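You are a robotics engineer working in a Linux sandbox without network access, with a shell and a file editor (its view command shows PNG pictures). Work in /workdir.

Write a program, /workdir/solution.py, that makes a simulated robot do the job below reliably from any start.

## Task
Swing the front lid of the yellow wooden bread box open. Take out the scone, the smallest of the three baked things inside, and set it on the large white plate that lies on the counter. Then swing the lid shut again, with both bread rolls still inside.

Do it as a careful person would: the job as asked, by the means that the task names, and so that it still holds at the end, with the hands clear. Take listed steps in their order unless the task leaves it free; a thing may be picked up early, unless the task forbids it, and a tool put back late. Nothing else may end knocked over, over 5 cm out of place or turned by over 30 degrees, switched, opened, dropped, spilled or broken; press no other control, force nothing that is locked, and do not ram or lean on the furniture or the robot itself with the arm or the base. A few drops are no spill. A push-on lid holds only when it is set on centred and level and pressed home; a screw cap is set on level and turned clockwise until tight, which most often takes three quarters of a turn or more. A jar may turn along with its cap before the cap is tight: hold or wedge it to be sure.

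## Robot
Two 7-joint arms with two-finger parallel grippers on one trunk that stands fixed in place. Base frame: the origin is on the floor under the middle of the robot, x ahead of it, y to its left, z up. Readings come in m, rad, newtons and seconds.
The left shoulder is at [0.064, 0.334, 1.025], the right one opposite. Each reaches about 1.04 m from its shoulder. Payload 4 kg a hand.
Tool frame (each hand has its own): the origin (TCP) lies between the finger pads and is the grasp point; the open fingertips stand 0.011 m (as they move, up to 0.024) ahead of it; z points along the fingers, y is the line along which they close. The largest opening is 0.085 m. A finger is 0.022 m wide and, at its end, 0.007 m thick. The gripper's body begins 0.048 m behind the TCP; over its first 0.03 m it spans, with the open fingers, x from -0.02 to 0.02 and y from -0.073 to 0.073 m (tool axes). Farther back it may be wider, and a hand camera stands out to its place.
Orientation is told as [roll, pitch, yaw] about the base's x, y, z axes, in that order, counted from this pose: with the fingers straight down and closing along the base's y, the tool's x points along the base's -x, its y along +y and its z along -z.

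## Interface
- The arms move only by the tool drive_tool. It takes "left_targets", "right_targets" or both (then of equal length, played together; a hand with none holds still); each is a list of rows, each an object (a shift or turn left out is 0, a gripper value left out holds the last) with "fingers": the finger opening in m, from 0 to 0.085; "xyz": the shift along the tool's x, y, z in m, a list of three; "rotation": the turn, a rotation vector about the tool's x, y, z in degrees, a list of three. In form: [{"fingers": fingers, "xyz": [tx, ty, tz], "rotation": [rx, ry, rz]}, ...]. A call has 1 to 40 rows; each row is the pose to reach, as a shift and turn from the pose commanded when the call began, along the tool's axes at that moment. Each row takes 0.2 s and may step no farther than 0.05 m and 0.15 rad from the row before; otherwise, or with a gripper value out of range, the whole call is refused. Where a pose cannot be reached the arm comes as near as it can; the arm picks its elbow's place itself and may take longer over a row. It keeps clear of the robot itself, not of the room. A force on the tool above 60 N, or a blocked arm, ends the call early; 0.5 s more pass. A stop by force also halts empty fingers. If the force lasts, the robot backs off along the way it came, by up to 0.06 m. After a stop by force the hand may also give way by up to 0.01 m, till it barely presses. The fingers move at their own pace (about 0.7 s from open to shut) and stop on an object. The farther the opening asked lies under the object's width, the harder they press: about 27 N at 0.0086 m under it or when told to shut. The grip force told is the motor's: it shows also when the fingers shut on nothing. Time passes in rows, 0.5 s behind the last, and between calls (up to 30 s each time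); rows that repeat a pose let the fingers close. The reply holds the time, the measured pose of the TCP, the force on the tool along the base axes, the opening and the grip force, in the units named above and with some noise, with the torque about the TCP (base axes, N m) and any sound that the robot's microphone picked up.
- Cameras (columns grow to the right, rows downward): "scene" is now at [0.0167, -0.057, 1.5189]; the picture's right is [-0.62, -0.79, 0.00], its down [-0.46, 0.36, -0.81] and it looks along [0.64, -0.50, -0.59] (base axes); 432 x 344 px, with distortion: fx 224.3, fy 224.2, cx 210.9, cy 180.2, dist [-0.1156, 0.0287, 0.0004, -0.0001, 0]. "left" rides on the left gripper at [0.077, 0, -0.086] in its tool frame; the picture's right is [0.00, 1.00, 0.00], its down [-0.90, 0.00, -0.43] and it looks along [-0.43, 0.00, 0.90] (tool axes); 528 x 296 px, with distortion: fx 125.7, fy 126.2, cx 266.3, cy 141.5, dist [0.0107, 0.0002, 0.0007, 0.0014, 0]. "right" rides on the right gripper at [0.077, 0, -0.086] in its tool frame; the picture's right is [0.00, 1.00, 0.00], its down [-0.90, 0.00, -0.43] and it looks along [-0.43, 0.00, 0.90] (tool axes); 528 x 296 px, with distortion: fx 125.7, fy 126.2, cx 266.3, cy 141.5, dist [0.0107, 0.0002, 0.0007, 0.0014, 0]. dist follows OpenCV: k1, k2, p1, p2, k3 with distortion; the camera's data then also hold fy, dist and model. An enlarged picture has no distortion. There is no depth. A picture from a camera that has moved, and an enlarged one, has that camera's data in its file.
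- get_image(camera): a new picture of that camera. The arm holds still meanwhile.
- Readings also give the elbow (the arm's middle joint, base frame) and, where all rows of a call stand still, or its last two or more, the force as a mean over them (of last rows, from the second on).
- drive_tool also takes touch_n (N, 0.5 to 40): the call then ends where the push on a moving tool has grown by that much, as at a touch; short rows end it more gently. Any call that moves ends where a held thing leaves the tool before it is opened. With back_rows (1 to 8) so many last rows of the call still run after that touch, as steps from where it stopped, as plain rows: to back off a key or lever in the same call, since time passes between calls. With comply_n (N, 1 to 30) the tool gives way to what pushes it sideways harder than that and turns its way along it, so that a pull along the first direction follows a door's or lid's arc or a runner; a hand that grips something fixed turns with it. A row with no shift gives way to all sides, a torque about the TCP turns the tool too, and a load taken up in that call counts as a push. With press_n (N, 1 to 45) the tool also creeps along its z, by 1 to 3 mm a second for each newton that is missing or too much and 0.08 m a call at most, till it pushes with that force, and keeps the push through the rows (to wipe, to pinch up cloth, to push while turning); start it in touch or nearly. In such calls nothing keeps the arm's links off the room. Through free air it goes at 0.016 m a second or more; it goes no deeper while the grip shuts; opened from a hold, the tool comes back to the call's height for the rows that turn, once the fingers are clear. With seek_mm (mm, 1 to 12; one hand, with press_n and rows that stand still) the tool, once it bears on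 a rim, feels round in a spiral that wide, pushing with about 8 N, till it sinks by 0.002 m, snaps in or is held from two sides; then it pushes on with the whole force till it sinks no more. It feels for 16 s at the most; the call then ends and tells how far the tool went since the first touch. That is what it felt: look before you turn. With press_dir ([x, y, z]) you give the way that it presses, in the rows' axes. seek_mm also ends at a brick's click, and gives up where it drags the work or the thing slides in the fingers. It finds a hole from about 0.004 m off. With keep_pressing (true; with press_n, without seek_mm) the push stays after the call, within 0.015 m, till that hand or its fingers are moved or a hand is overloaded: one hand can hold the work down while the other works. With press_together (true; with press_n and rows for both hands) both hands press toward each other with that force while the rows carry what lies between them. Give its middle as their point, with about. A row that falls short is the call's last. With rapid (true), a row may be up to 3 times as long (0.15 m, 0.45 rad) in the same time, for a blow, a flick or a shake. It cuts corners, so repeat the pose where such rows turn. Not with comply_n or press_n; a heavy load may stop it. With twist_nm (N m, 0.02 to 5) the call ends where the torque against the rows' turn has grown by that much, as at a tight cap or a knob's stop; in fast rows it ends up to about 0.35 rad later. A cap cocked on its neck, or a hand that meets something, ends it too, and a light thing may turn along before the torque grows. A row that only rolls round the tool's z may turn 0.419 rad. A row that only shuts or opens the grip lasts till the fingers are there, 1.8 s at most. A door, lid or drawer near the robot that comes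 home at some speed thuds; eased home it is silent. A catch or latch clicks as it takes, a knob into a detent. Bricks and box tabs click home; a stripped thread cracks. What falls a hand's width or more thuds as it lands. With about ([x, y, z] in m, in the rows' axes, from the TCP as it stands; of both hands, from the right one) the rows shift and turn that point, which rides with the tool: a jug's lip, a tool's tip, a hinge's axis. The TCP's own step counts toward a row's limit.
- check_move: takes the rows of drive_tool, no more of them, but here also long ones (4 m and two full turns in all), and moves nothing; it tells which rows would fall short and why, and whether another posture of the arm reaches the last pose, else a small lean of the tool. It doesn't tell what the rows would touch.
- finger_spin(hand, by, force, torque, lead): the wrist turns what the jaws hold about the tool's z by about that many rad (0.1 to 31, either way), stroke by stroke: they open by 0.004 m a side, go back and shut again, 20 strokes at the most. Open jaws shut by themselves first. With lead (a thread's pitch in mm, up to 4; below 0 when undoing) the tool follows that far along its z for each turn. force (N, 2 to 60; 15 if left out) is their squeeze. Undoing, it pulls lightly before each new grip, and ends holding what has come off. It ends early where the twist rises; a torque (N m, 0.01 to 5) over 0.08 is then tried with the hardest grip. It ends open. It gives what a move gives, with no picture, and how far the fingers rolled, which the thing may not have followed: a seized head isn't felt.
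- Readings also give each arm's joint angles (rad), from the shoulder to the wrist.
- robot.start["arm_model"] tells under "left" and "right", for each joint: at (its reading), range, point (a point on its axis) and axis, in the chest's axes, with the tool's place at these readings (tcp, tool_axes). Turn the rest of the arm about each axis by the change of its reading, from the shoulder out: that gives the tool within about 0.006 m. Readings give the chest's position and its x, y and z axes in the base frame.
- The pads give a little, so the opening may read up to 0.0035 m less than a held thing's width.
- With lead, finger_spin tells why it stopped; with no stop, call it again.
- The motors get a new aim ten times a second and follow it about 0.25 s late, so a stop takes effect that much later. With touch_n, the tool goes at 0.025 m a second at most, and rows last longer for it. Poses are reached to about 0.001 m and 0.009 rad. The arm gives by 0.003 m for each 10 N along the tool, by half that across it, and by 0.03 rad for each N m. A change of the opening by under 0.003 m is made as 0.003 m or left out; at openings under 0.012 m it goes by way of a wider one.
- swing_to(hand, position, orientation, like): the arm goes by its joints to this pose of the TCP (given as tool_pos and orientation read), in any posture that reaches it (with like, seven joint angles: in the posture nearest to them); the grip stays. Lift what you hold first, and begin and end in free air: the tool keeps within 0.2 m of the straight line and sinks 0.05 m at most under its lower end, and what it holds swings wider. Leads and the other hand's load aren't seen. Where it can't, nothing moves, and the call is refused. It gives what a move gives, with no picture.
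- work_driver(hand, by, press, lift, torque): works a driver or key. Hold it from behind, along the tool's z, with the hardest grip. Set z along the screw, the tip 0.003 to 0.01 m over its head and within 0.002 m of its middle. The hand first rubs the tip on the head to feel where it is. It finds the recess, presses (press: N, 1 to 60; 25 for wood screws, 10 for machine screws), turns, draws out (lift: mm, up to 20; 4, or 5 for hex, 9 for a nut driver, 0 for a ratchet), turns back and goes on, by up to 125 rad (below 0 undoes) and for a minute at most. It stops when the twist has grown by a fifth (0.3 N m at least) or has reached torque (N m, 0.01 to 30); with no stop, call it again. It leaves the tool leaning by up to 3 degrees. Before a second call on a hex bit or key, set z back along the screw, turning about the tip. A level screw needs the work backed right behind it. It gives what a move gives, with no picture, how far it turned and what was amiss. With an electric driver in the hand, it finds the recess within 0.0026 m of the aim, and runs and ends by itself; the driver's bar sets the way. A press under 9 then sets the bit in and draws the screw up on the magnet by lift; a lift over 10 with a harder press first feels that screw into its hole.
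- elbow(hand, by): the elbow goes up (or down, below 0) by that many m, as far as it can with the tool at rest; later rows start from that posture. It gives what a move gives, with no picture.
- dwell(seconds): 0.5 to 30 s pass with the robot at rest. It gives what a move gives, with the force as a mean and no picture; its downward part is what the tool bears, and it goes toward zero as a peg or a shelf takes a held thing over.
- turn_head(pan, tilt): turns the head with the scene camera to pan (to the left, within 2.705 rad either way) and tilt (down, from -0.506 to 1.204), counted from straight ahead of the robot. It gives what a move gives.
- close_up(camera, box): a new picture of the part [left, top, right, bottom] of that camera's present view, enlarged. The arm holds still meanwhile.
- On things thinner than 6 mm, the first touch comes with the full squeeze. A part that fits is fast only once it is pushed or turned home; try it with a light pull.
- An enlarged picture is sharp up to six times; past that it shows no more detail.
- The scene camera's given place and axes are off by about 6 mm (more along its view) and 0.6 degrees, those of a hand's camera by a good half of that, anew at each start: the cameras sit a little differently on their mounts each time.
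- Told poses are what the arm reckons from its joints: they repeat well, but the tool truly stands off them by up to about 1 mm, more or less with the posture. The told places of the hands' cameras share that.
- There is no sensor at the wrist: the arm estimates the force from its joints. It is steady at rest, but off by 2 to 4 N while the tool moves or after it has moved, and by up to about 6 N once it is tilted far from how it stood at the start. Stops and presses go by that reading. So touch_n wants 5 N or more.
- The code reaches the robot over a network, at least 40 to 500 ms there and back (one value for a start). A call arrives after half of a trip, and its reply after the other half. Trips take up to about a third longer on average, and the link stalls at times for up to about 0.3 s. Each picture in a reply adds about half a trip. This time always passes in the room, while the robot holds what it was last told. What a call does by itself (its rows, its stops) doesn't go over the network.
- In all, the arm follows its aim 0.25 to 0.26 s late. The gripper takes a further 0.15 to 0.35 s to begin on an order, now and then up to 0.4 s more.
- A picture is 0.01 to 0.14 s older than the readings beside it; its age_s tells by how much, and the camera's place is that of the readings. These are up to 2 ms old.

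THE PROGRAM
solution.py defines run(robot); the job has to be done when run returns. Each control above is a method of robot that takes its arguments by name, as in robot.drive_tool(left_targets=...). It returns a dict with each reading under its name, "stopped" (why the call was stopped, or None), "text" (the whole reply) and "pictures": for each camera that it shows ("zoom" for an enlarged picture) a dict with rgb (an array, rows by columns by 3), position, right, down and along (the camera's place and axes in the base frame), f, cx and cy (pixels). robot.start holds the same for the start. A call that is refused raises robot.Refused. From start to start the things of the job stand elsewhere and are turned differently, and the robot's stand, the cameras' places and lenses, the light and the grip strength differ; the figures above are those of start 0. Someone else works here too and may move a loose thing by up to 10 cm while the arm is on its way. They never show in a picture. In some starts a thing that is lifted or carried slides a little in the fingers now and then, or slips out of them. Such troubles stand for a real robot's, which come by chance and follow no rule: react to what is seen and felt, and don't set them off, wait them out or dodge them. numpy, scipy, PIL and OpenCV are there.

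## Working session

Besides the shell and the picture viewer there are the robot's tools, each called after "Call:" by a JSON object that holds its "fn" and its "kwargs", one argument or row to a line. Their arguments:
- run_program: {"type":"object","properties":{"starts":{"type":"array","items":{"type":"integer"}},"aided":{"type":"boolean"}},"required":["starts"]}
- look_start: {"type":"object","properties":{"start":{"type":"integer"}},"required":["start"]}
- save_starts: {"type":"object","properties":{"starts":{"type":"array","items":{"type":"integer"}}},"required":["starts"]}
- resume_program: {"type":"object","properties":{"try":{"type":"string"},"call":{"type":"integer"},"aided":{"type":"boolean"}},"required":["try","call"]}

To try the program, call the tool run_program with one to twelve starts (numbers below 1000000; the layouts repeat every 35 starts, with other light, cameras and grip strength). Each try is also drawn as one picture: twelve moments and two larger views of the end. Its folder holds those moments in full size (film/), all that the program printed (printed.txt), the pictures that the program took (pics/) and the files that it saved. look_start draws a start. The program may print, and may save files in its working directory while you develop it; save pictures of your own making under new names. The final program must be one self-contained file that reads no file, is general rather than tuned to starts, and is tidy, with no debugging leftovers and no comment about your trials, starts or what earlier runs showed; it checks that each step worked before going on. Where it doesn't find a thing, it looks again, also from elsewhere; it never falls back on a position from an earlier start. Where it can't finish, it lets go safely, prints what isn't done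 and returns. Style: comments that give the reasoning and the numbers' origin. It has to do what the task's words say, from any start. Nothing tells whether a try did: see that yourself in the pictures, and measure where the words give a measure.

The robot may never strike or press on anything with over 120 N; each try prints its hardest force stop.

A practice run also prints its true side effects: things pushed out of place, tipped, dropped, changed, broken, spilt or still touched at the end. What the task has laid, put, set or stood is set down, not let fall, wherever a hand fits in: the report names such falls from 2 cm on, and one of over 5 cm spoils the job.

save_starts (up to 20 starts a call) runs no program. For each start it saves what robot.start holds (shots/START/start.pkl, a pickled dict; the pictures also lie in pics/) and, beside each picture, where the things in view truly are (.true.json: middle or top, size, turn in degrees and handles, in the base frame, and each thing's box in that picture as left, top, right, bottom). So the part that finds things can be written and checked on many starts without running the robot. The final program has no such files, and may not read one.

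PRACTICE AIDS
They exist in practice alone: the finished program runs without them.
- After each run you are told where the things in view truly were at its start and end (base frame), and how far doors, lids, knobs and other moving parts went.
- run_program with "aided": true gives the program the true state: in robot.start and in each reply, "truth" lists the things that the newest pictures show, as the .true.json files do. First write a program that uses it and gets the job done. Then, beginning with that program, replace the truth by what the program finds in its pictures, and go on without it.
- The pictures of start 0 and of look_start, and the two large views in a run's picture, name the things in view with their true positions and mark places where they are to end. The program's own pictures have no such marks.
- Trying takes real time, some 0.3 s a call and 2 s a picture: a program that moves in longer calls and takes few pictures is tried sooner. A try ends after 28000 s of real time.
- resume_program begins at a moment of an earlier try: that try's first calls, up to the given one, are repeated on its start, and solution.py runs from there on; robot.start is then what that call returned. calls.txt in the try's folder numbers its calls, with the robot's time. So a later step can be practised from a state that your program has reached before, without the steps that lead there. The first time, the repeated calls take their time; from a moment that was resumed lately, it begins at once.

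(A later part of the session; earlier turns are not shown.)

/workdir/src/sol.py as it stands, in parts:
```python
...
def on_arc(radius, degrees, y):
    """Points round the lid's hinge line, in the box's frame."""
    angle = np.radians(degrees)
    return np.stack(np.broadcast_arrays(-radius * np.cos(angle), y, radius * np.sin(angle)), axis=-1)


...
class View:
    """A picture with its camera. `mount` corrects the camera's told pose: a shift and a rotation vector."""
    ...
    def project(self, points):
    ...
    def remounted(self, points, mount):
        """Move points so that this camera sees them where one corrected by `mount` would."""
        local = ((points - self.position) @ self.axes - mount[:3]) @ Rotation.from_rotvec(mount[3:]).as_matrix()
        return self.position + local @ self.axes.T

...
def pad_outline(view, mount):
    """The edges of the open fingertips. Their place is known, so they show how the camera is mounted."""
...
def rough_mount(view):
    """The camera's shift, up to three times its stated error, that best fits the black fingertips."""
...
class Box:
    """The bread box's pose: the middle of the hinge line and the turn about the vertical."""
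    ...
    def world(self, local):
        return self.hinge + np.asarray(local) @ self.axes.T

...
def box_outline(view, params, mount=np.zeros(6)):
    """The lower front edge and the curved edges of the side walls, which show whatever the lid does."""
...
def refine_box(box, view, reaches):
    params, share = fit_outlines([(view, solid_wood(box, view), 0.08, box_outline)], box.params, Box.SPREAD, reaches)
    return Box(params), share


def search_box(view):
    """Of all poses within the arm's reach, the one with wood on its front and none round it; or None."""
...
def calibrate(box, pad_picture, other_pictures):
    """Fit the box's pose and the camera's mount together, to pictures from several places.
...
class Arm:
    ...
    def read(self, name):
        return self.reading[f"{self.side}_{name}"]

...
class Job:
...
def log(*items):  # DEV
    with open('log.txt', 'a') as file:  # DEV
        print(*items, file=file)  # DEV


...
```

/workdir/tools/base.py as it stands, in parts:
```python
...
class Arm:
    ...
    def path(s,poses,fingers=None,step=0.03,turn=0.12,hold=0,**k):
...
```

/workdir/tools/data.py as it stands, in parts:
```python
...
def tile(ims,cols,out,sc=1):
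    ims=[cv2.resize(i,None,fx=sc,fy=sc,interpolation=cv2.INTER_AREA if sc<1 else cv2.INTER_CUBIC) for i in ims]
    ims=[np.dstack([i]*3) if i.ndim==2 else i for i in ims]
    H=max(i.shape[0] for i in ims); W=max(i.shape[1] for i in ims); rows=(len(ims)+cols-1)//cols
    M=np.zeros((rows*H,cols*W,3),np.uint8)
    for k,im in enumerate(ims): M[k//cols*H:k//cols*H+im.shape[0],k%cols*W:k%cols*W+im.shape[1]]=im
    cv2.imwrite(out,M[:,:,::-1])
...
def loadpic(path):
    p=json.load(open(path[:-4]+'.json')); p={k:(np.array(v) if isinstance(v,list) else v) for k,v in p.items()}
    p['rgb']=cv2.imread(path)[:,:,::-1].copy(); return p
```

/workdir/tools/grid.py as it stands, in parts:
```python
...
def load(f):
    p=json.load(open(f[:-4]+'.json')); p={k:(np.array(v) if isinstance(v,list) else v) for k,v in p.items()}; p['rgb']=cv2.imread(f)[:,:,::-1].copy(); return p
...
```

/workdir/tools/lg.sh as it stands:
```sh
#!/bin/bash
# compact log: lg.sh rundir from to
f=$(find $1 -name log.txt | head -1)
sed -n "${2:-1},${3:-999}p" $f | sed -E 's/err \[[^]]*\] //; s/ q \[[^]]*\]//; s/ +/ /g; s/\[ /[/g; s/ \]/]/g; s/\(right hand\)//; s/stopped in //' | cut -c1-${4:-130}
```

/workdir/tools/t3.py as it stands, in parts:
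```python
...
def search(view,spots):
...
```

```bash
cd /workdir && tools/lg.sh runs/040_start28 1 200 150 | grep -vE "^  (bun|next)"
```

```text
t 4.8 [0.3597 0.3302 1.2501] F [0.2, -2.0, 0.2] w 0.0851 0.1 
t 13.0 [0.5599 -0.3298 1.15] F [-1.4, 1.2, -0.7] w 0.0851 0.1 
t 13.7 [0.5597 -0.3298 1.1498] F [-1.8, 0.9, -0.6] w 0.0851 0.1 
t 18.0 [0.7149 -0.2493 1.013] F [-1.6, 0.9, -0.6] w 0.0851 0.0 
t 19.2 [0.7813 -0.2489 0.9697] F [-1.0, 0.3, -0.6] w 0.0851 0.1 
box [0.9859 -0.2502 0.9312 0.1584] [0.0024 0.0003 -0.0057 -0.0012 0.0014 0.0023] 0.8846153846153846
t 22.1 [0.7709 -0.2499 0.9874] F [-0.4, 0.7, -0.3] w 0.0399 0.0 
t 24.6 [0.812 -0.2508 0.9586] F [-2.1, 1.3, 0.3] w 0.0399 0.1 
t 26.2 [0.8113 -0.2499 0.9585] F [-3.1, 2.8, -1.6] w 0.0175 14.5 
t 30.3 [0.87 -0.2498 1.0649] F [-4.8, 2.7, -1.6] w 0.0175 15.0 
t 33.7 [0.8808 -0.2501 1.0727] F [-4.5, 1.8, -1.6] w 0.0175 15.1 
t 35.5 [0.8815 -0.2504 1.0723] F [-2.1, 0.4, 0.7] w 0.0399 0.0 
t 36.4 [0.8341 -0.2509 1.0903] F [-0.4, 1.2, -0.8] w 0.0399 0.0 
t 38.1 [0.7109 -0.2505 1.0151] F [-0.7, 0.3, -0.9] w 0.0851 0.1 
refit [0.4794 0.135 -0.2288 -0.1099] 1.0 lid 50.0
t 39.0 [0.7113 -0.2507 1.0166] F [-1.5, 0.4, -0.9] w 0.0851 0.1 
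 bun [0.9649 -0.2503 0.9292] 0.73 1.0
 bun [0.9652 -0.3583 0.9292] 0.68 0.93
 bun [0.9676 -0.1393 0.9292] 0.89 0.63
 next 0.33
plate 0.6009 -0.3161 0.98
t 42.1 [0.8779 -0.1542 0.9883] F [-2.1, 0.9, -0.1] w 0.0851 0.0 
 scone 0.04 [0.9666 -0.1403 0.9292] 0.79
t 46.5 [0.9635 -0.1408 0.9651] F [-1.7, 2.2, 0.1] w 0.0851 0.0 
t 48.8 [0.9639 -0.1395 0.9657] F [-1.2, 2.0, -0.5] w 0.0733 0.0 
t 50.0 [0.9645 -0.1401 0.965] F [-1.2, 1.8, 0.2] w 0.0692 0.2 
t 51.1 [0.9644 -0.1401 0.9651] F [-1.5, 1.7, 0.4] w 0.0665 1.1 
t 52.9 [0.964 -0.1401 0.9653] F [-1.0, 1.9, 0.2] w 0.0654 3.3 row 3 : the held thing left the tool 
t 54.4 [0.9633 -0.14 0.9656] F [-1.5, 1.8, 0.4] w 0.0623 6.8 row 3 : the held thing left the tool 
 grip 0.0612 [0.0, 2.3, 2.3]
t 59.2 [0.8916 -0.151 0.966] F [-1.1, 0.9, -0.7] w 0.0612 1.6 
t 60.7 [0.8919 -0.1509 0.9648] F [-0.9, 0.5, -0.8] w 0.0851 0.0 
t 62.1 [0.806 -0.164 0.9886] F [-1.0, 0.8, -1.7] w 0.0851 0.0 
 scone 0.04 [0.8966 -0.149 0.9292] 0.77
t 63.4 [0.8219 -0.15 0.9999] F [-1.6, 0.4, -0.9] w 0.0851 0.1 
 scone 0.04 [0.9016 -0.15 0.9292] 0.73
t 67.8 [0.9058 -0.1502 0.9593] F [-2.0, 1.1, -0.9] w 0.0851 0.0 
t 69.5 [0.9057 -0.1502 0.9591] F [-1.9, 1.0, -0.9] w 0.0699 0.0 
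t 70.7 [0.9057 -0.15 0.9592] F [-1.8, 1.3, -0.7] w 0.0673 0.4 
t 71.8 [0.9055 -0.1503 0.9594] F [-2.2, 0.8, -0.4] w 0.0638 1.2 
t 73.4 [0.9053 -0.1503 0.9596] F [-2.3, 0.9, -0.3] w 0.0608 1.8 
t 75.6 [0.9056 -0.1505 0.9594] F [-1.2, 0.4, -0.6] w 0.0597 6.2 row 3 : the held thing left the tool 
 grip 0.0589 [1.2, 9.4, 5.6]
t 80.0 [0.9058 -0.1502 0.9771] F [-1.8, 1.1, -1.2] w 0.0589 0.8 row 2 : the held thing left the tool 
 grip 0.0581 [9.6, 0.8, 2.5]
t 85.5 [0.7695 -0.1498 0.9773] F [-0.9, 1.7, -0.9] w 0.0578 2.3 
t 89.0 [0.601 -0.3171 0.9765] F [-1.5, 0.9, -2.1] w 0.0578 2.1 
plate 0.5884 -0.3067 0.5
t 90.1 [0.5885 -0.3069 0.9761] F [-0.6, -0.2, -1.9] w 0.0578 2.0 
plate 0.5891 -0.3073 0.62
t 92.2 [0.5894 -0.3061 0.957] F [-1.1, 0.4, -0.8] w 0.0581 2.9 row 7 : the force on the tool changed by as much as was asked 
t 94.0 [0.5887 -0.306 0.9569] F [-0.8, 0.1, -0.4] w 0.0851 0.1 
t 95.1 [0.5188 -0.2779 1.0058] F [-0.1, -0.1, -1.4] w 0.0851 0.1 
plate 0.5887 -0.3065 0.92
 scone 0.04 [0.5995 -0.3109 0.9142] 0.83
t 97.4 [0.7116 -0.2516 1.0157] F [-1.6, 0.9, -0.7] w 0.0851 0.2 
 bun [0.9619 -0.2503 0.9292] 0.7 0.99
 bun [0.9622 -0.3583 0.9292] 0.67 0.89
 next 0.29
t 98.5 [0.7102 -0.2506 1.0167] F [-1.9, 0.8, 0.0] w 0.0851 0.0 
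refit [0.5828 0.0893 -0.3243 -0.1142] 1.0 lid 50.1
t 100.7 [0.8343 -0.2499 1.0888] F [-1.5, 0.6, -1.1] w 0.0403 0.1 
t 103.3 [0.882 -0.2511 1.072] F [-0.8, 1.1, 0.2] w 0.0403 0.0 
t 105.0 [0.8816 -0.2501 1.0734] F [-1.6, 2.1, 1.8] w 0.0175 14.0 
t 109.4 [0.8131 -0.25 0.9683] F [-3.4, 2.8, 0.9] w 0.0175 14.1 
t 112.8 [0.8116 -0.25 0.9588] F [-2.5, 2.7, 5.6] w 0.0175 13.7 
t 114.9 [0.8116 -0.25 0.9588] F [-0.9, 1.8, 0.3] w 0.0403 0.1 
t 115.9 [0.7708 -0.2508 0.9839] F [-0.9, 0.1, -0.8] w 0.0403 0.0 
t 117.5 [0.7112 -0.2508 1.0168] F [-1.5, 0.0, -0.7] w 0.0847 0.0 
refit [0.2075 -0.1003 -0.2441 -0.1155] 1.0 lid 0.1
t 119.8 [0.5189 -0.2778 1.0367] F [-0.5, -0.1, -1.2] w 0.0847 0.1 
plate 0.5888 -0.3059 0.85
 upright 0.56
 scone 0.04 [0.5938 -0.3039 0.9142] 0.75
t 121.2 [0.519 -0.2771 1.0969] F [-1.5, -0.2, -0.9] w 0.0847 0.1 
```

```bash
cd /workdir && tools/lg.sh runs/040_start25 1 200 150 | grep -vE "^  (bun|next)" | sed -n 34,62p; for d in runs/040_start*; do echo -n "${d#*_} "; python - $d <<'EOF'
import sys,re
L=open(sys.argv[1]+'/log.txt').read().split('\n')
T=[(i,l) for i,l in enumerate(L) if l.startswith('t ')]
out=[]
for (i,a),(j,b) in zip(T,T[1:]):
    wa=float(re.search(r' w ([\d.]+)',a)[1]); wb=float(re.search(r' w ([\d.]+)',b)[1])
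    if 0.05<wa<0.064 and wb>0.08:
        p=[float(x) for x in re.search(r'\[(.*?)\]',a)[1].split()]
        if p[0]<0.8: out.append((round(p[2],4),'touch' if 'force on' in a else ''))
print(out)
EOF
done
```

```text
t 63.0 [0.8028 -0.2029 0.9855] F [1.7, -1.0, 1.5] w 0.0851 0.0 
 scone 0.04 [0.9002 -0.1986 0.9266] 0.86
t 64.5 [0.8242 -0.198 0.9979] F [0.6, -0.2, 1.3] w 0.0851 0.1 
 scone 0.04 [0.9022 -0.1996 0.9266] 0.73
t 69.0 [0.9072 -0.201 0.956] F [-1.2, -0.5, 1.6] w 0.0851 0.1 
t 70.6 [0.9071 -0.2005 0.9564] F [1.1, -0.9, 1.7] w 0.0699 0.2 
t 71.8 [0.907 -0.2005 0.9565] F [0.8, -0.8, 1.9] w 0.0673 0.1 
t 73.1 [0.9067 -0.2008 0.9569] F [0.1, -0.9, 2.6] w 0.0623 0.8 
t 74.5 [0.9065 -0.2007 0.957] F [0.2, -0.8, 2.5] w 0.06 1.1 
t 76.1 [0.9063 -0.2007 0.9572] F [0.1, -0.8, 2.5] w 0.0576 2.4 
 grip 0.0576 [1.9, 2.0, 2.6]
t 80.6 [0.9072 -0.2008 0.9743] F [0.7, 0.2, -0.7] w 0.0576 2.4 
t 83.0 [0.7676 -0.2001 0.9731] F [1.1, -0.1, 0.3] w 0.0576 2.1 
t 86.1 [0.6179 -0.2541 0.9742] F [1.2, 0.9, 1.8] w 0.0572 1.4 row 10 : the held thing left the tool 
plate 0.6023 -0.259 0.56
t 87.0 [0.6132 -0.2543 0.9737] F [0.2, 0.2, 2.3] w 0.0568 0.1 row 1 : the held thing left the tool 
 grip 0.0568 [0.0, 0.0, 0.3]
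t 93.0 [0.6129 -0.2543 0.9748] F [-0.4, -0.6, -0.2] w 0.0851 0.1 
t 94.4 [0.5379 -0.2473 1.0234] F [1.2, -0.8, 1.3] w 0.0851 0.0 
plate 0.6024 -0.2577 0.9
 scone 0.04 [0.6181 -0.2552 0.9116] 0.93
t 96.7 [0.7109 -0.2985 1.0133] F [-1.3, 0.5, 2.0] w 0.0851 0.2 
 bun [0.9606 -0.2987 0.9266] 0.72 0.97
 bun [0.9608 -0.4067 0.9266] 0.67 0.96
 next 0.34
t 98.0 [0.7087 -0.299 1.0135] F [0.6, 0.6, 1.8] w 0.0851 0.1 
refit [0.4312 -0.1209 0.0692 -0.1298] 1.0 lid 49.6
t 99.8 [0.8324 -0.2989 1.0862] F [-0.9, -0.3, 1.8] w 0.0401 0.1 
t 102.5 [0.8788 -0.2986 1.0692] F [-2.0, -0.7, 1.0] w 0.0401 0.6 
start23 [(0.9475, '')]
start25 [(0.9737, '')]
start26 [(0.9462, '')]
start27 [(0.9478, '')]
start28 [(0.957, 'touch')]
start29 [(0.9457, '')]
start30 [(0.9433, '')]
start32 [(0.9455, '')]
start33 [(0.9465, '')]
start34 [(0.9448, 'touch')]
start40 [(0.9463, '')]
start51 [(0.9493, 'touch')]
```

```bash
cd /workdir && cat > tools/moved.py <<'EOF'


# practice only: out-of-date beliefs stand in for things that someone moved
def _kind(job): return {-25: 0, -30: 1, -35: 2}[int(round(job.box.hinge[1] * 20)) * 5]
_put, _survey = Job.put_on_plate, Job.survey
def put(self, scone):
    if not getattr(self, 'faked', False):
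        self.faked = True
        k = _kind(self); print('kind', k)
        self.plate = self.plate + [[0.0, 0.1, 0], [0.07, -0.07, 0], [-0.09, 0.04, 0]][k]
        scone = scone + [[-0.09, 0.0, 0], [-0.06, 0.04, 0], [-0.08, -0.06, 0]][k]
    return _put(self, scone)
def survey(self):
    angle = _survey(self)
    if not getattr(self, 'faked_box', False):
        self.faked_box = True
        self.box = Box(self.box.params + [[0, 0.02, 0, 0], [-0.05, 0.02, 0, 0], [0.04, -0.02, 0, 5]][_kind(self)])
    return angle
Job.put_on_plate, Job.survey = put, survey
EOF
cat src/sol.py tools/moved.py > solution.py
```

```text
(no output)
```

Call:
{"fn": "run_program", "kwargs": {
  "starts": [9,22,24],
  "aided": true
}}

```text
start 9: the program ran to its end; ended at 169 s after 109 calls; force stops 0; side effects: none; picture: runs/041_start9/film.png
truly, at the start (base frame, m): bread box lid middle [0.878, -0.25, 1.016], turned to -0.0 degrees (shut 0.0, open 50.0); supper plate middle [0.605, -0.483, 0.921], turned -19.0 degrees; front right burner knob middle [0.442, 0.17, 0.838], turned to 0.0 degrees (shut 0.0, open 200.0); front right burner grate middle [0.61, 0.232, 0.932], turned -90.0 degrees; back right burner knob middle [0.442, 0.248, 0.838], turned to 0.0 degrees (shut 0.0, open 200.0)
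truly, at the end (base frame, m): bread box lid middle [0.88, -0.25, 1.016], turned to -0.0 degrees (shut 0.0, open 50.0); scone middle [0.605, -0.481, 0.939], turned -70.0 degrees; supper plate middle [0.605, -0.483, 0.921], turned -19.0 degrees; left cancel key middle [0.821, -0.555, 0.955], slid to -0.0 (shut 0.0, open 0.003); toast shade dial middle [0.815, -0.605, 0.96], turned to 0.0 degrees (shut 0.0, open 240.0); right cancel key middle [0.821, -0.655, 0.955], slid to -0.0 (shut 0.0, open 0.003); left toaster lever middle [0.886, -0.546, 1.046], slid to -0.0 (shut 0.0, open 0.066); corner chest top drawer middle [0.685, -0.399, 0.752], slid to 0.0 (shut 0.0, open 0.4); right toaster lever middle [0.886, -0.664, 1.046], slid to -0.0 (shut 0.0, open 0.066); front right burner grate middle [0.61, 0.232, 0.932], turned -90.0 degrees; toaster middle [0.925, -0.605, 1.003], turned -90.0 degrees; back right burner knob middle [0.442, 0.248, 0.838], turned to 0.0 degrees (shut 0.0, open 200.0); cabinet light switch middle [0.802, -0.23, 1.313], slid to 0.0 (shut 0.0, open 0.014); front right burner knob middle [0.442, 0.17, 0.838], turned to 0.0 degrees (shut 0.0, open 200.0)
truly, parts that move: bread box lid turns from 0 (shut) to 50 (open) degrees: -0 at the start, -0 to 49.1 on the way, -0 at the end; front right burner knob turns from 0 (shut) to 200 (open) degrees: 0 at the start, 0 to 0 on the way, 0 at the end; back right burner knob turns from 0 (shut) to 200 (open) degrees: 0 at the start, 0 to 0 on the way, 0 at the end; cabinet light switch slides from 0 (shut) to 14 (open) mm: 0 at the start, 0 to 0 on the way, 0 at the end; left toaster lever slides from 0 (shut) to 66 (open) mm: -0 at the start, -0 to -0 on the way, -0 at the end; toast shade dial turns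 from 0 (shut) to 240 (open) degrees: 0 at the start, 0 to 0 on the way, 0 at the end; corner chest top drawer slides from 0 (shut) to 400 (open) mm: 0 at the start, 0 to 0 on the way, 0 at the end; left cancel key slides from 0 (shut) to 3 (open) mm: -0 at the start, -0 to -0 on the way, -0 at the end
kind 0
Done: the scone is on the plate, and the lid is shut on both rolls.

start 22: the program ran to its end; ended at 170 s after 105 calls; force stops 0; side effects: none; picture: runs/041_start22/film.png
truly, at the start (base frame, m): bread box lid middle [0.878, -0.3, 1.016], turned to -0.0 degrees (shut 0.0, open 50.0); supper plate middle [0.669, -0.509, 0.921], turned 9.0 degrees; front right burner grate middle [0.61, 0.182, 0.932], turned -90.0 degrees; front right burner knob middle [0.442, 0.12, 0.838], turned to 0.0 degrees (shut 0.0, open 200.0); back right burner knob middle [0.442, 0.198, 0.838], turned to 0.0 degrees (shut 0.0, open 200.0)
truly, at the end (base frame, m): bread box lid middle [0.878, -0.3, 1.016], turned to -0.0 degrees (shut 0.0, open 50.0); scone middle [0.67, -0.509, 0.939], turned -78.0 degrees; supper plate middle [0.669, -0.509, 0.921], turned 9.0 degrees; left cancel key middle [0.821, -0.605, 0.955], slid to -0.0 (shut 0.0, open 0.003); toast shade dial middle [0.815, -0.655, 0.96], turned to 0.0 degrees (shut 0.0, open 240.0); left toaster lever middle [0.886, -0.596, 1.046], slid to -0.0 (shut 0.0, open 0.066); right cancel key middle [0.821, -0.705, 0.955], slid to -0.0 (shut 0.0, open 0.003); corner chest top drawer middle [0.685, -0.449, 0.752], slid to 0.0 (shut 0.0, open 0.4); right toaster lever middle [0.886, -0.714, 1.046], slid to -0.0 (shut 0.0, open 0.066); toaster middle [0.925, -0.655, 1.003], turned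 -90.0 degrees; honey bottle middle [0.99, -0.42, 1.163], turned -90.0 degrees; front right burner grate middle [0.61, 0.182, 0.932], turned -90.0 degrees; back right burner knob middle [0.442, 0.198, 0.838], turned to 0.0 degrees (shut 0.0, open 200.0); toothpick jar middle [1.0, -0.33, 1.134], turned -90.0 degrees
truly, parts that move: bread box lid turns from 0 (shut) to 50 (open) degrees: -0 at the start, -0 to 49.7 on the way, -0 at the end; front right burner knob turns from 0 (shut) to 200 (open) degrees: 0 at the start, 0 to 0 on the way, 0 at the end; back right burner knob turns from 0 (shut) to 200 (open) degrees: 0 at the start, 0 to 0 on the way, 0 at the end; left cancel key slides from 0 (shut) to 3 (open) mm: -0 at the start, -0 to -0 on the way, -0 at the end; corner chest top drawer slides from 0 (shut) to 400 (open) mm: 0 at the start, 0 to 0 on the way, 0 at the end; left toaster lever slides from 0 (shut) to 66 (open) mm: -0 at the start, -0 to -0 on the way, -0 at the end; toast shade dial turns from 0 (shut) to 240 (open) degrees: 0 at the start, 0 to 0 on the way, 0 at the end; right cancel key slides from 0 (shut) to 3 (open) mm: -0 at the start, -0 to -0 on the way, -0 at the end
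kind 1
Done: the scone is on the plate, and the lid is shut on both rolls.

start 24: the program ran to its end; ended at 154 s after 105 calls; force stops 0; side effects: none; picture: runs/041_start24/film.png
truly, at the start (base frame, m): bread box lid middle [0.878, -0.35, 1.016], turned to -0.0 degrees (shut 0.0, open 50.0); supper plate middle [0.585, -0.447, 0.921], turned -42.0 degrees; front right burner grate middle [0.61, 0.132, 0.932], turned -90.0 degrees; front right burner knob middle [0.442, 0.07, 0.838], turned to 0.0 degrees (shut 0.0, open 200.0); back right burner knob middle [0.442, 0.148, 0.838], turned to 0.0 degrees (shut 0.0, open 200.0)
truly, at the end (base frame, m): bread box lid middle [0.881, -0.35, 1.016], turned to -0.0 degrees (shut 0.0, open 50.0); scone middle [0.58, -0.45, 0.939], turned -51.0 degrees; supper plate middle [0.585, -0.447, 0.921], turned -42.0 degrees; left cancel key middle [0.821, -0.655, 0.955], slid to -0.0 (shut 0.0, open 0.003); corner chest top drawer middle [0.685, -0.499, 0.752], slid to 0.0 (shut 0.0, open 0.4); toast shade dial middle [0.815, -0.705, 0.96], turned to 0.0 degrees (shut 0.0, open 240.0); left toaster lever middle [0.886, -0.646, 1.046], slid to -0.0 (shut 0.0, open 0.066); right cancel key middle [0.821, -0.755, 0.955], slid to -0.0 (shut 0.0, open 0.003); front right burner grate middle [0.61, 0.132, 0.932], turned -90.0 degrees; front left burner grate middle [0.61, 0.532, 0.932], turned -90.0 degrees
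truly, parts that move: bread box lid turns from 0 (shut) to 50 (open) degrees: -0 at the start, -0 to 50 on the way, -0 at the end; front right burner knob turns from 0 (shut) to 200 (open) degrees: 0 at the start, 0 to 0 on the way, 0 at the end; back right burner knob turns from 0 (shut) to 200 (open) degrees: 0 at the start, 0 to 0 on the way, 0 at the end; corner chest top drawer slides from 0 (shut) to 400 (open) mm: 0 at the start, 0 to 0 on the way, 0 at the end; left cancel key slides from 0 (shut) to 3 (open) mm: -0 at the start, -0 to -0 on the way, -0 at the end; left toaster lever slides from 0 (shut) to 66 (open) mm: -0 at the start, -0 to -0 on the way, -0 at the end; toast shade dial turns from 0 (shut) to 240 (open) degrees: 0 at the start, 0 to 0 on the way, 0 at the end; right cancel key slides from 0 (shut) to 3 (open) mm: -0 at the start, -0 to -0 on the way, -0 at the end
kind 2
Done: the scone is on the plate, and the lid is shut on both rolls.
```

```bash
cd /workdir; for s in 9 24; do echo == $s; tools/lg.sh runs/041_start$s 6 24 125; done; for s in 9 22 24; do echo == $s; grep -E "^plate|^box|TRUTH (see|let)" runs/041_start$s/log.txt | sed -E 's/ rel \[[^]]*\]//; s/ yaw.*tilt/ t/; s/ +/ /g' | cut -c1-70 | tr '\n' ';'; echo; done
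```

```text
== 9
box [0.9852 -0.242 0.933 0.3169] [0.0022 0.005 -0.0052 -0.0026 -0.0012 -0.0031] 0.8493589743589743
t 22.1 [0.7694 -0.2228 0.991] F [1.4, -1.9, -3.4] w 0.0403 0.1 
t 24.8 [0.7993 -0.224 0.9692] F [0.2, -2.0, -0.9] w 0.0403 0.0 row 2 : the force on the tool changed by as much as was asked 
t 26.8 [0.7991 -0.2235 0.9694] F [1.6, -2.0, -3.3] w 0.0105 0.1 
t 28.8 [0.7991 -0.2235 0.9693] F [0.4, -2.7, -0.8] w 0.0403 0.1 
t 30.1 [0.7584 -0.224 0.9986] F [0.9, -1.9, -2.1] w 0.0403 0.0 
t 31.9 [0.7102 -0.2236 1.0185] F [1.6, -2.7, -3.5] w 0.0851 0.1 
refit [3.998 -22.2466 -3.5671 -0.058] 0.7142857142857143 lid 0.5
t 34.7 [0.5595 -0.33 1.1496] F [0.9, -3.0, -2.2] w 0.0851 0.2 
t 38.3 [0.7187 -0.2415 1.0214] F [0.2, -1.0, -1.8] w 0.0851 0.0 
t 40.2 [0.7823 -0.2434 0.9787] F [1.2, -1.5, -3.7] w 0.0851 0.1 
box [0.9864 -0.2423 0.9321 0.1832] [0.0021 0.0046 -0.0056 -0.0056 -0.0003 -0.0018] 0.8237179487179487
t 42.7 [0.7719 -0.2429 0.9884] F [-1.0, -3.4, -3.9] w 0.0399 0.1 
t 45.5 [0.8121 -0.2429 0.9598] F [0.9, -0.5, 1.5] w 0.0399 0.0 
t 47.2 [0.8124 -0.2461 0.9598] F [-1.6, -4.6, -0.8] w 0.0175 17.7 
t 51.5 [0.8697 -0.2459 1.0647] F [-3.8, -4.0, -3.4] w 0.0175 17.3 
t 55.1 [0.8808 -0.2461 1.0729] F [-4.1, -6.4, -2.0] w 0.0175 17.3 
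t 57.3 [0.8809 -0.2462 1.0729] F [-1.3, -3.9, -2.2] w 0.0399 0.1 
t 58.5 [0.8348 -0.2424 1.089] F [1.7, -0.6, -1.6] w 0.0399 0.0 
== 24
box [0.9855 -0.3478 0.9287 0.1919] [0.001 0.0046 0. -0.0074 -0.0023 0.0006] 0.8685897435897436
t 20.8 [0.8116 -0.3871 0.9855] F [-0.9, -0.7, -1.2] w 0.0396 0.1 
t 22.2 [0.8178 -0.3882 0.9802] F [-1.1, -1.6, -0.4] w 0.0396 0.1 row 1 : the force on the tool changed by as much as was aske
t 24.1 [0.8181 -0.3864 0.9809] F [-0.9, -2.2, -0.8] w 0.0095 0.1 
t 26.0 [0.8181 -0.3864 0.9809] F [-0.9, -2.1, -0.7] w 0.0403 0.1 
t 27.2 [0.7771 -0.3898 1.0105] F [-1.2, -1.9, 0.5] w 0.0403 0.0 
t 29.0 [0.7521 -0.3936 1.0139] F [0.9, -2.0, -1.2] w 0.0848 0.1 
refit [-19.3742 2.4755 -10.0492 -0.0952] 0.40476190476190477 lid 2.1
t 32.0 [0.5592 -0.3277 1.1484] F [0.4, -3.1, -1.0] w 0.0848 0.0 
t 35.4 [0.7204 -0.3457 1.0181] F [0.4, -3.4, 0.2] w 0.0848 0.1 
t 36.9 [0.785 -0.3463 0.9757] F [-0.7, -2.7, -2.4] w 0.0848 0.1 
box [0.9879 -0.3474 0.9285 0.4863] [0.001 0.0043 -0.0003 -0.0098 -0.002 -0.0009] 0.842948717948718
t 39.2 [0.7728 -0.3483 0.985] F [1.1, -1.5, 0.0] w 0.04 0.0 
t 41.9 [0.814 -0.3485 0.956] F [-0.8, -2.0, 0.1] w 0.04 0.0 
t 43.8 [0.814 -0.3489 0.9559] F [-1.4, -1.8, 0.1] w 0.0176 14.9 
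t 48.1 [0.8712 -0.3486 1.062] F [-3.5, -1.9, -2.8] w 0.0176 14.8 
t 51.5 [0.8829 -0.3487 1.0713] F [-2.4, -1.3, -2.6] w 0.0176 15.5 
t 53.4 [0.8836 -0.3492 1.07] F [-0.2, -3.1, 0.9] w 0.0403 0.1 
t 54.5 [0.8361 -0.349 1.0867] F [-0.4, -2.0, -1.6] w 0.0403 0.1 
== 9
box [ 0.9852 -0.242 0.933 0.3169] [ 0.0022 0.005 -0.0052 -0.0026 -0.00;box [ 0.9864 -0.2423 0.9321 0.1832] [ 0.0021 0.0046 -0.0056 -0.0056 -0;plate 0.6175 -0.4791 0.92;TRUTH see [0.972, -0.14, 0.954] t 0 [-6.9 5.6];TRUTH see [0.972, -0.14, 0.954] t 0 [-4.9 4.6];TRUTH let go [0.909, -0.145, 0.954] t 2 ;TRUTH see [0.909, -0.145, 0.954] t 0 [-3.8 4.6];TRUTH see [0.909, -0.145, 0.954] t 0 [-6.8 4.6];plate 0.6042 -0.479 0.46;plate 0.6048 -0.4804 0.65;TRUTH let go [0.606, -0.481, 0.94] t 1 ;plate 0.6031 -0.4807 0.9;TRUTH see [0.605, -0.481, 0.939] t 0 [-1.3 4.1];plate 0.6028 -0.4809 0.85;TRUTH see [0.605, -0.481, 0.939] t 0 [-0.2 5.1];
== 22
box [ 0.984 -0.2986 0.931 0.1003] [ 0.0015 0.0016 0.0022 -0.002 0.0038;box [ 0.9842 -0.2978 0.9309 0.1345] [ 0.0017 0.0014 0.0022 -0.0031 0.0;plate 0.6662 -0.5008 0.75;TRUTH see [0.97, -0.19, 0.954] t 0 [-4.1 -1.9];TRUTH see [0.97, -0.19, 0.954] t 0 [-5.1 0.1];TRUTH let go [0.907, -0.197, 0.954] t 2 ;TRUTH see [0.907, -0.197, 0.954] t 0 [-5.8 0.8];TRUTH see [0.907, -0.197, 0.954] t 0 [-6.8 -0.2];plate 0.6663 -0.5088 0.35;plate 0.6664 -0.5089 0.67;TRUTH let go [0.67, -0.509, 0.939] t 1 ;plate 0.6654 -0.5079 0.9;TRUTH see [0.67, -0.509, 0.939] t 0 [-2.3 -0.4];plate 0.6652 -0.5075 0.88;TRUTH see [0.67, -0.509, 0.939] t 0 [-2.8 0.5];
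== 24
box [ 0.9855 -0.3478 0.9287 0.1919] [ 0.001 0.0046 0. -0.0074 -0.0023 ;box [ 0.9879 -0.3474 0.9285 0.4863] [ 0.001 0.0043 -0.0003 -0.0098 -0.;plate 0.5972 -0.4481 0.94;TRUTH see [0.972, -0.24, 0.954] t 0 [-5. 0.5];TRUTH see [0.972, -0.24, 0.954] t 0 [-3. 2.5];TRUTH let go [0.903, -0.25, 0.954] t 1 ;TRUTH see [0.903, -0.25, 0.954] t 0 [-4.8 0.1];TRUTH see [0.903, -0.25, 0.954] t 0 [-2.8 -0.9];plate 0.5842 -0.4465 0.75;plate 0.5839 -0.4465 0.58;TRUTH let go [0.582, -0.449, 0.94] t 5 ;plate 0.5833 -0.4465 0.92;TRUTH see [0.58, -0.45, 0.939] t 0 [-0.5 1.2];plate 0.583 -0.4464 0.88;TRUTH see [0.58, -0.45, 0.939] t 0 [-1. -0.4];
```

```bash
cd /workdir && python - <<'EOF'
import glob,re,numpy as np
for f in sorted(glob.glob('runs/0[2-4]*_start*/log.txt')):
    if int(f[5:8])<27: continue
    for l in open(f):
        if l.startswith('box'):
            v=[float(x) for x in re.findall(r'-?\d+\.\d*(?:e-?\d+)?',l)]
            y=v[1]-round(v[1]*20)/20
            print(f[5:-8].replace('_start','/'),f"{(v[0]-0.985)*1e3:.1f},{y*1e3:.1f},{(v[2]-0.932)*1e3:.1f},{v[3]:.1f} m{v[5]*1e3:.1f} s{v[10]:.2f}",end=' | ')
            break
EOF
ls runs/041_start9/pics | head -8
```

```text
027/10 -1.2,-3.1,-4.9,-0.0 m-0.8 s0.76 | 027/11 -0.1,-2.0,-1.5,-0.2 m2.6 s0.86 | 027/13 -0.5,-1.1,-2.3,0.1 m4.3 s0.88 | 027/14 0.9,1.1,0.4,0.1 m1.1 s0.91 | 027/2 0.0,-1.0,-0.7,0.1 m-0.0 s0.91 | 027/3 0.5,0.3,-0.5,0.2 m-0.8 s0.89 | 027/4 -0.5,-1.1,-1.6,-0.1 m-0.6 s0.89 | 027/7 0.8,0.4,-0.7,0.2 m3.4 s0.91 | 031/13 -0.4,-1.2,-2.4,0.1 m4.4 s0.89 | 031/15 -0.5,0.1,-0.5,0.2 m3.0 s0.91 | 031/16 0.4,-1.5,-0.9,0.1 m2.6 s0.87 | 031/17 0.0,-1.9,-1.3,-0.1 m2.4 s0.76 | 031/18 0.1,1.7,-1.8,0.1 m-0.3 s0.90 | 031/19 -0.4,-2.5,-0.9,0.1 m3.8 s0.89 | 031/20 -0.5,-0.3,-0.6,0.1 m3.8 s0.94 | 031/21 -0.2,0.3,-0.5,0.1 m0.6 s0.93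 | 031/5 -0.6,-0.7,-1.0,-0.1 m-0.3 s0.93 | 031/7 0.8,0.4,-0.1,0.1 m3.5 s0.88 | 035/16 0.4,-2.1,-1.1,0.1 m2.5 s0.86 | 035/21 -0.2,0.7,-0.3,0.2 m0.6 s0.94 | 038/13 -0.3,-2.1,-2.6,0.1 m4.4 s0.88 | 038/19 -0.4,-2.7,-1.0,0.1 m3.8 s0.88 | 039/11 -0.1,-2.1,-1.4,-0.1 m2.5 s0.88 | 039/2 0.0,-0.5,-1.2,0.2 m-0.2 s0.92 | 039/4 -0.7,-1.7,-1.1,-0.2 m-0.5 s0.89 | 040/23 1.1,3.0,3.2,0.2 m0.1 s0.90 | 040/25 -0.4,1.3,-3.4,0.1 m-2.3 s0.83 | 040/26 0.2,-0.9,-1.4,0.0 m-1.9 s0.83 | 040/27 -1.1,1.1,-0.2,-0.1 m3.8 s0.93 | 040/28 0.9,-0.2,-0.8,0.2 m0.3 s0.88 | 040/29 -0.8,0.8,-0.1,0.1 m2.7 s0.85 | 040/30 -0.5,-2.5,-2.0,-0.1 m1.2 s0.87 | 040/32 -0.2,-1.4,-0.4,0.0 m1.1 s0.93 | 040/33 -0.5,1.2,-1.1,0.3 m4.0 s0.91 | 040/34 0.2,0.8,-1.2,-0.1 m3.2 s0.89 | 040/40 0.5,1.8,-1.1,-0.0 m1.7 s0.90 | 040/51 -0.4,-2.3,-1.7,0.1 m2.3 s0.90 | 041/22 -1.0,1.4,-1.0,0.1 m1.6 s0.89 | 041/24 0.5,2.2,-3.3,0.2 m4.6 s0.87 | 041/9 0.2,8.0,1.0,0.3 m5.0 s0.85 | 000_left.json
000_left.png
000_right.json
000_right.png
000_scene.json
000_scene.png
005_right.json
005_right.png
```

```bash
cd /workdir && ls runs/041_start9/pics | grep png | head -8; cat tools/data.py | head -40; cat runs/041_start9/pics/005_right.json | head -c 700
```

```text
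000_left.png
000_right.png
000_scene.png
005_right.png
007_zoom.png
010_right.png
019_zoom.png
021_right.png
import pickle,glob,numpy as np,cv2
def loadall(pat='runs/009_start*'):
    out={}
    for d in sorted(glob.glob(pat)):
        D=pickle.load(open(glob.glob(d+'/**/data.pkl',recursive=True)[0],'rb'))
        out[int(d.split('start')[1])]=D
    return out
def pic(r): return list(r['pictures'].values())[0]
def tile(ims,cols,out,sc=1):
    ims=[cv2.resize(i,None,fx=sc,fy=sc,interpolation=cv2.INTER_AREA if sc<1 else cv2.INTER_CUBIC) for i in ims]
    ims=[np.dstack([i]*3) if i.ndim==2 else i for i in ims]
    H=max(i.shape[0] for i in ims); W=max(i.shape[1] for i in ims); rows=(len(ims)+cols-1)//cols
    M=np.zeros((rows*H,cols*W,3),np.uint8)
    for k,im in enumerate(ims): M[k//cols*H:k//cols*H+im.shape[0],k%cols*W:k%cols*W+im.shape[1]]=im
    cv2.imwrite(out,M[:,:,::-1])
import json
def loadpic(path):
    p=json.load(open(path[:-4]+'.json')); p={k:(np.array(v) if isinstance(v,list) else v) for k,v in p.items()}
    p['rgb']=cv2.imread(path)[:,:,::-1].copy(); return p
{"position": [0.5041, -0.3294, 1.251], "right": [-0.0007, -1.0, -0.0028], "down": [-0.7087, 0.0024, -0.7055], "along": [0.7055, 0.0015, -0.7087], "f": 125.7, "cx": 266.3, "cy": 141.5, "fy": 126.2, "dist": [0.0107, 0.0002, 0.0007, 0.0014, 0], "model": "radial", "age_s": 0.039}
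```

```bash
cd /workdir && cat > tools/t26.py <<'EOF'
import sys,importlib.util,glob,os; sys.path.insert(0,'tools')
from data import *
spec=importlib.util.spec_from_file_location('sol','src/sol.py'); S=importlib.util.module_from_spec(spec); spec.loader.exec_module(S); S.log=lambda *a:None
def three(d):
    f=[x for x in sorted(glob.glob(d+'/pics/*.png')) if not os.path.basename(x).startswith('000')][:3]
    return [loadpic(x) for x in f]
if __name__=='__main__':
    ov,fr,nr=three(sys.argv[1])
    b=S.search_box(S.View(ov)); print('rough',S.rough_mount(S.View(fr)))
    box,m,sh=S.calibrate(b,fr,[ov,nr]); print(box.params.round(4),m.round(4),sh)
    ims=[]
    for p in (fr,nr):
        v=S.View(p); im=cv2.resize(p['rgb'],None,fx=2,fy=2,interpolation=cv2.INTER_CUBIC)
        im=(255*(im/255.)**0.7).astype(np.uint8)
        P=[S.box_outline(v,box.params,m)[0]]+([S.pad_outline(v,m)[0]] if p is fr else [])
        for q in v.project(np.vstack(P)): cv2.circle(im,tuple(int(round(x)) for x in q*2+0.5),1,(0,255,255),-1)
        q=v.project(v.remounted(box.world(S.on_arc(S.KNOB_R,S.KNOB_ANGLE,0.0))[None],m))[0]; cv2.circle(im,tuple(int(round(x)) for x in q*2+0.5),3,(255,0,0),-1)
        ims.append(im)
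    tile(ims,1,'/tmp/t.png')
EOF
python tools/t26.py runs/041_start9
```

```text
rough [ 0.002  0.005 -0.006  0.     0.     0.   ]
[ 0.9852 -0.242   0.933   0.3169] [ 0.0022  0.005  -0.0052 -0.0026 -0.0012 -0.0031] 0.8493589743589743
```

View /tmp/t.png

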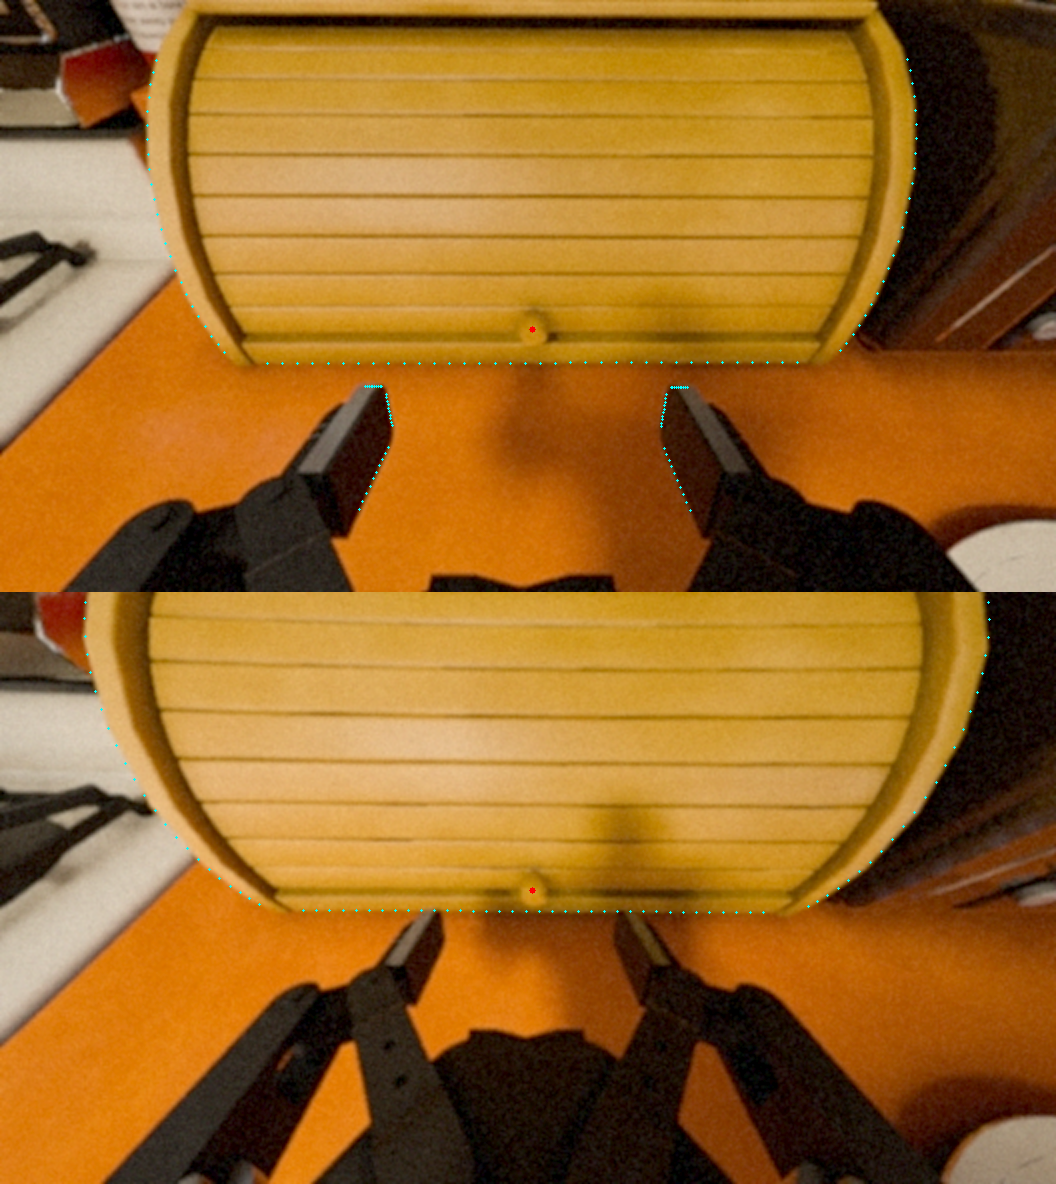

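```bash
cd /workdir && python - <<'EOF'
import glob,re,numpy as np
for f in sorted(glob.glob('runs/0[2-4]*_start*/log.txt')):
    if int(f[5:8]) not in (31,40,41): continue
    L=open(f).read().split('\n'); b=None
    for i,l in enumerate(L):
        if l.startswith('box'): v=[float(x) for x in re.findall(r'-?\d+\.\d*(?:e-?\d+)?',l)]; b=v[1]; y0=round(b*20)/20
        if b and re.search(r' w 0\.01[6-8]',l):
            P=lambda s:[float(x) for x in re.search(r'\[(.*?)\]',s)[1].split()]
            print(f[5:-8].replace('_start','/'),f"est {(b-y0)*1e3:.1f} before {(P(L[i-1])[1]-y0)*1e3:.1f} gripped {(P(l)[1]-y0)*1e3:.1f}",end=' | ');break
EOF
echo; tools/lg.sh runs/041_start9 1 6 120; python - <<'EOF'
import json
for n in ('005_right','007_zoom','010_right'):
    print(json.load(open(f'/workdir/runs/041_start9/pics/{n}.json')))
EOF
```

```text
031/13 est -1.2 before -1.6 gripped -0.3 | 031/15 est 0.1 before -0.6 gripped -0.3 | 031/16 est -1.5 before -2.5 gripped -0.1 | 031/17 est -1.9 before -1.3 gripped -0.5 | 031/18 est 1.7 before 1.2 gripped 1.2 | 031/19 est -2.5 before -2.4 gripped -1.6 | 031/20 est -0.3 before 0.0 gripped -0.4 | 031/21 est 0.3 before 0.2 gripped 0.8 | 031/5 est -0.7 before -0.5 gripped 0.1 | 031/7 est 0.4 before 0.3 gripped -0.5 | 040/23 est 3.0 before 1.3 gripped 0.8 | 040/25 est 1.3 before 1.5 gripped 0.3 | 040/26 est -0.9 before -1.6 gripped 0.2 | 040/27 est 1.1 before 1.4 gripped 0.5 | 040/28 est -0.2 before -0.8 gripped 0.1 | 040/29 est 0.8 before 0.5 gripped -0.1 | 040/30 est -2.5 before -2.2 gripped -2.2 | 040/32 est -1.4 before -0.9 gripped -0.2 | 040/33 est 1.2 before 0.9 gripped -0.3 | 040/34 est 0.8 before 0.1 gripped 0.5 | 040/40 est 1.8 before 1.3 gripped -0.2 | 040/51 est -2.3 before -3.0 gripped -1.1 | 041/22 est 2.2 before 2.0 gripped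 0.3 | 041/24 est 2.6 before 1.5 gripped 1.1 | 041/9 est 7.7 before 7.1 gripped 3.9 | 
t 4.8 [0.36 0.3304 1.2502] F [1.9, 0.8, -1.1] w 0.0851 0.2 
t 13.4 [0.5603 -0.3301 1.1504] F [-0.3, -3.3, -1.6] w 0.0851 0.0 
t 14.3 [0.5601 -0.3301 1.149] F [1.6, -3.3, -2.8] w 0.0851 0.0 
t 18.0 [0.7163 -0.242 1.0207] F [1.2, -3.4, -1.8] w 0.0851 0.0 
t 19.7 [0.7818 -0.2431 0.9786] F [-0.7, -3.3, -0.8] w 0.0851 0.1 
box [0.9852 -0.242 0.933 0.3169] [0.0022 0.005 -0.0052 -0.0026 -0.0012 -0.0031] 0.8493589743589743
{'position': [0.5041, -0.3294, 1.251], 'right': [-0.0007, -1.0, -0.0028], 'down': [-0.7087, 0.0024, -0.7055], 'along': [0.7055, 0.0015, -0.7087], 'f': 125.7, 'cx': 266.3, 'cy': 141.5, 'fy': 126.2, 'dist': [0.0107, 0.0002, 0.0007, 0.0014, 0], 'model': 'radial', 'age_s': 0.039}
{'position': [0.6606, -0.2415, 1.1222], 'right': [-0.0006, -1.0, -0.0018], 'down': [-0.7136, 0.0017, -0.7006], 'along': [0.7006, 0.001, -0.7136], 'f': 201.1, 'cx': 266.2, 'cy': 165.5, 'age_s': 0.042}
{'position': [0.7408, -0.242, 1.0875], 'right': [0.006, -1.0, 0.0011], 'down': [-0.8039, -0.0054, -0.5948], 'along': [0.5948, 0.0027, -0.8039], 'f': 125.7, 'cx': 266.3, 'cy': 141.5, 'fy': 126.2, 'dist': [0.0107, 0.0002, 0.0007, 0.0014, 0], 'model': 'radial', 'age_s': 0.036}
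```

```bash
cd /workdir && grep -E "TRUTH (sq|ca|let)" runs/041_start9/log.txt | sed -E 's/ +/ /g' | cut -c1-90; cat > tools/t27.py <<'EOF'
import sys; sys.path.insert(0,'tools')
from t26 import *
for d in sys.argv[1:]:
    ov,fr,nr=three(d); b=S.search_box(S.View(ov)); box,m,sh=S.calibrate(b,fr,[ov,nr]); print(d,box.params.round(4),(m*1e3).round(1))
    m0=np.r_[S.rough_mount(S.View(fr))[:3],0,0,0]
    for p in (ov,fr,nr): print('   ',S.refine_box(box,S.View(p,m0),(0.01,0.005,0.003))[0].params.round(4), p['position'], p['right'])
EOF
python tools/t27.py runs/041_start9 runs/040_start23
```

```text
TRUTH squeezed [0.973, -0.138, 0.954] rel [ 9.6 -2.7 -12.1] yaw -89.0 tilt 1 
TRUTH carry [0.946, -0.14, 0.954] rel [ 11.8 -2.2 -12.7] yaw -85.0 tilt 1 
TRUTH carry [0.909, -0.145, 0.954] rel [ 17.8 -2.6 -12.7] yaw -76.0 tilt 2 
TRUTH let go [0.909, -0.145, 0.954] rel [ 17.8 -2.6 -12.7] yaw -76.0 tilt 2 
TRUTH squeezed [0.912, -0.143, 0.954] rel [ 4.7 -3.7 -7.9] yaw -76.0 tilt 0 
TRUTH carry [0.913, -0.143, 0.971] rel [ 5.3 -3.6 -7.3] yaw -76.0 tilt 0 
TRUTH carry [0.775, -0.147, 0.97] rel [ 5.3 -4.8 -8.1] yaw -76.0 tilt 0 
TRUTH carry [0.619, -0.381, 0.968] rel [ 2.7 -2.3 -11.6] yaw -71.0 tilt 5 
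TRUTH carry [0.606, -0.481, 0.968] rel [ 1.3 -2.1 -10.7] yaw -71.0 tilt 5 
TRUTH let go [0.606, -0.481, 0.94] rel [ 0.5 -1.7 -8.7] yaw -70.0 tilt 1 
runs/041_start9 [ 0.9852 -0.242   0.933   0.3169] [ 2.2  5.  -5.2 -2.6 -1.2 -3.1]
    [ 0.9838 -0.2445  0.9365  0.1858] [ 0.5041 -0.3294  1.251 ] [-7.0e-04 -1.0e+00 -2.8e-03]
    [ 0.985  -0.2421  0.9342 -0.0093] [ 0.6606 -0.2415  1.1222] [-6.0e-04 -1.0e+00 -1.8e-03]
    [ 0.985  -0.2427  0.9339  0.1175] [ 0.7408 -0.242   1.0875] [ 0.006  -1.      0.0011]
runs/040_start23 [ 0.9861 -0.297   0.9352  0.1676] [ 1.7  0.1 -8.  -8.4 -1.2 -0.3]
    [ 0.9896 -0.2976  0.9361  0.1635] [ 0.5066 -0.3297  1.2519] [ 3.0e-04 -1.0e+00  2.6e-03]
    [ 0.9875 -0.2979  0.9358  0.1044] [ 0.665  -0.292   1.1193] [-0.0078 -1.     -0.0056]
    [ 0.9869 -0.2979  0.9357  0.1916] [ 0.7431 -0.2943  1.0826] [-0.0146 -0.9999  0.0011]
```

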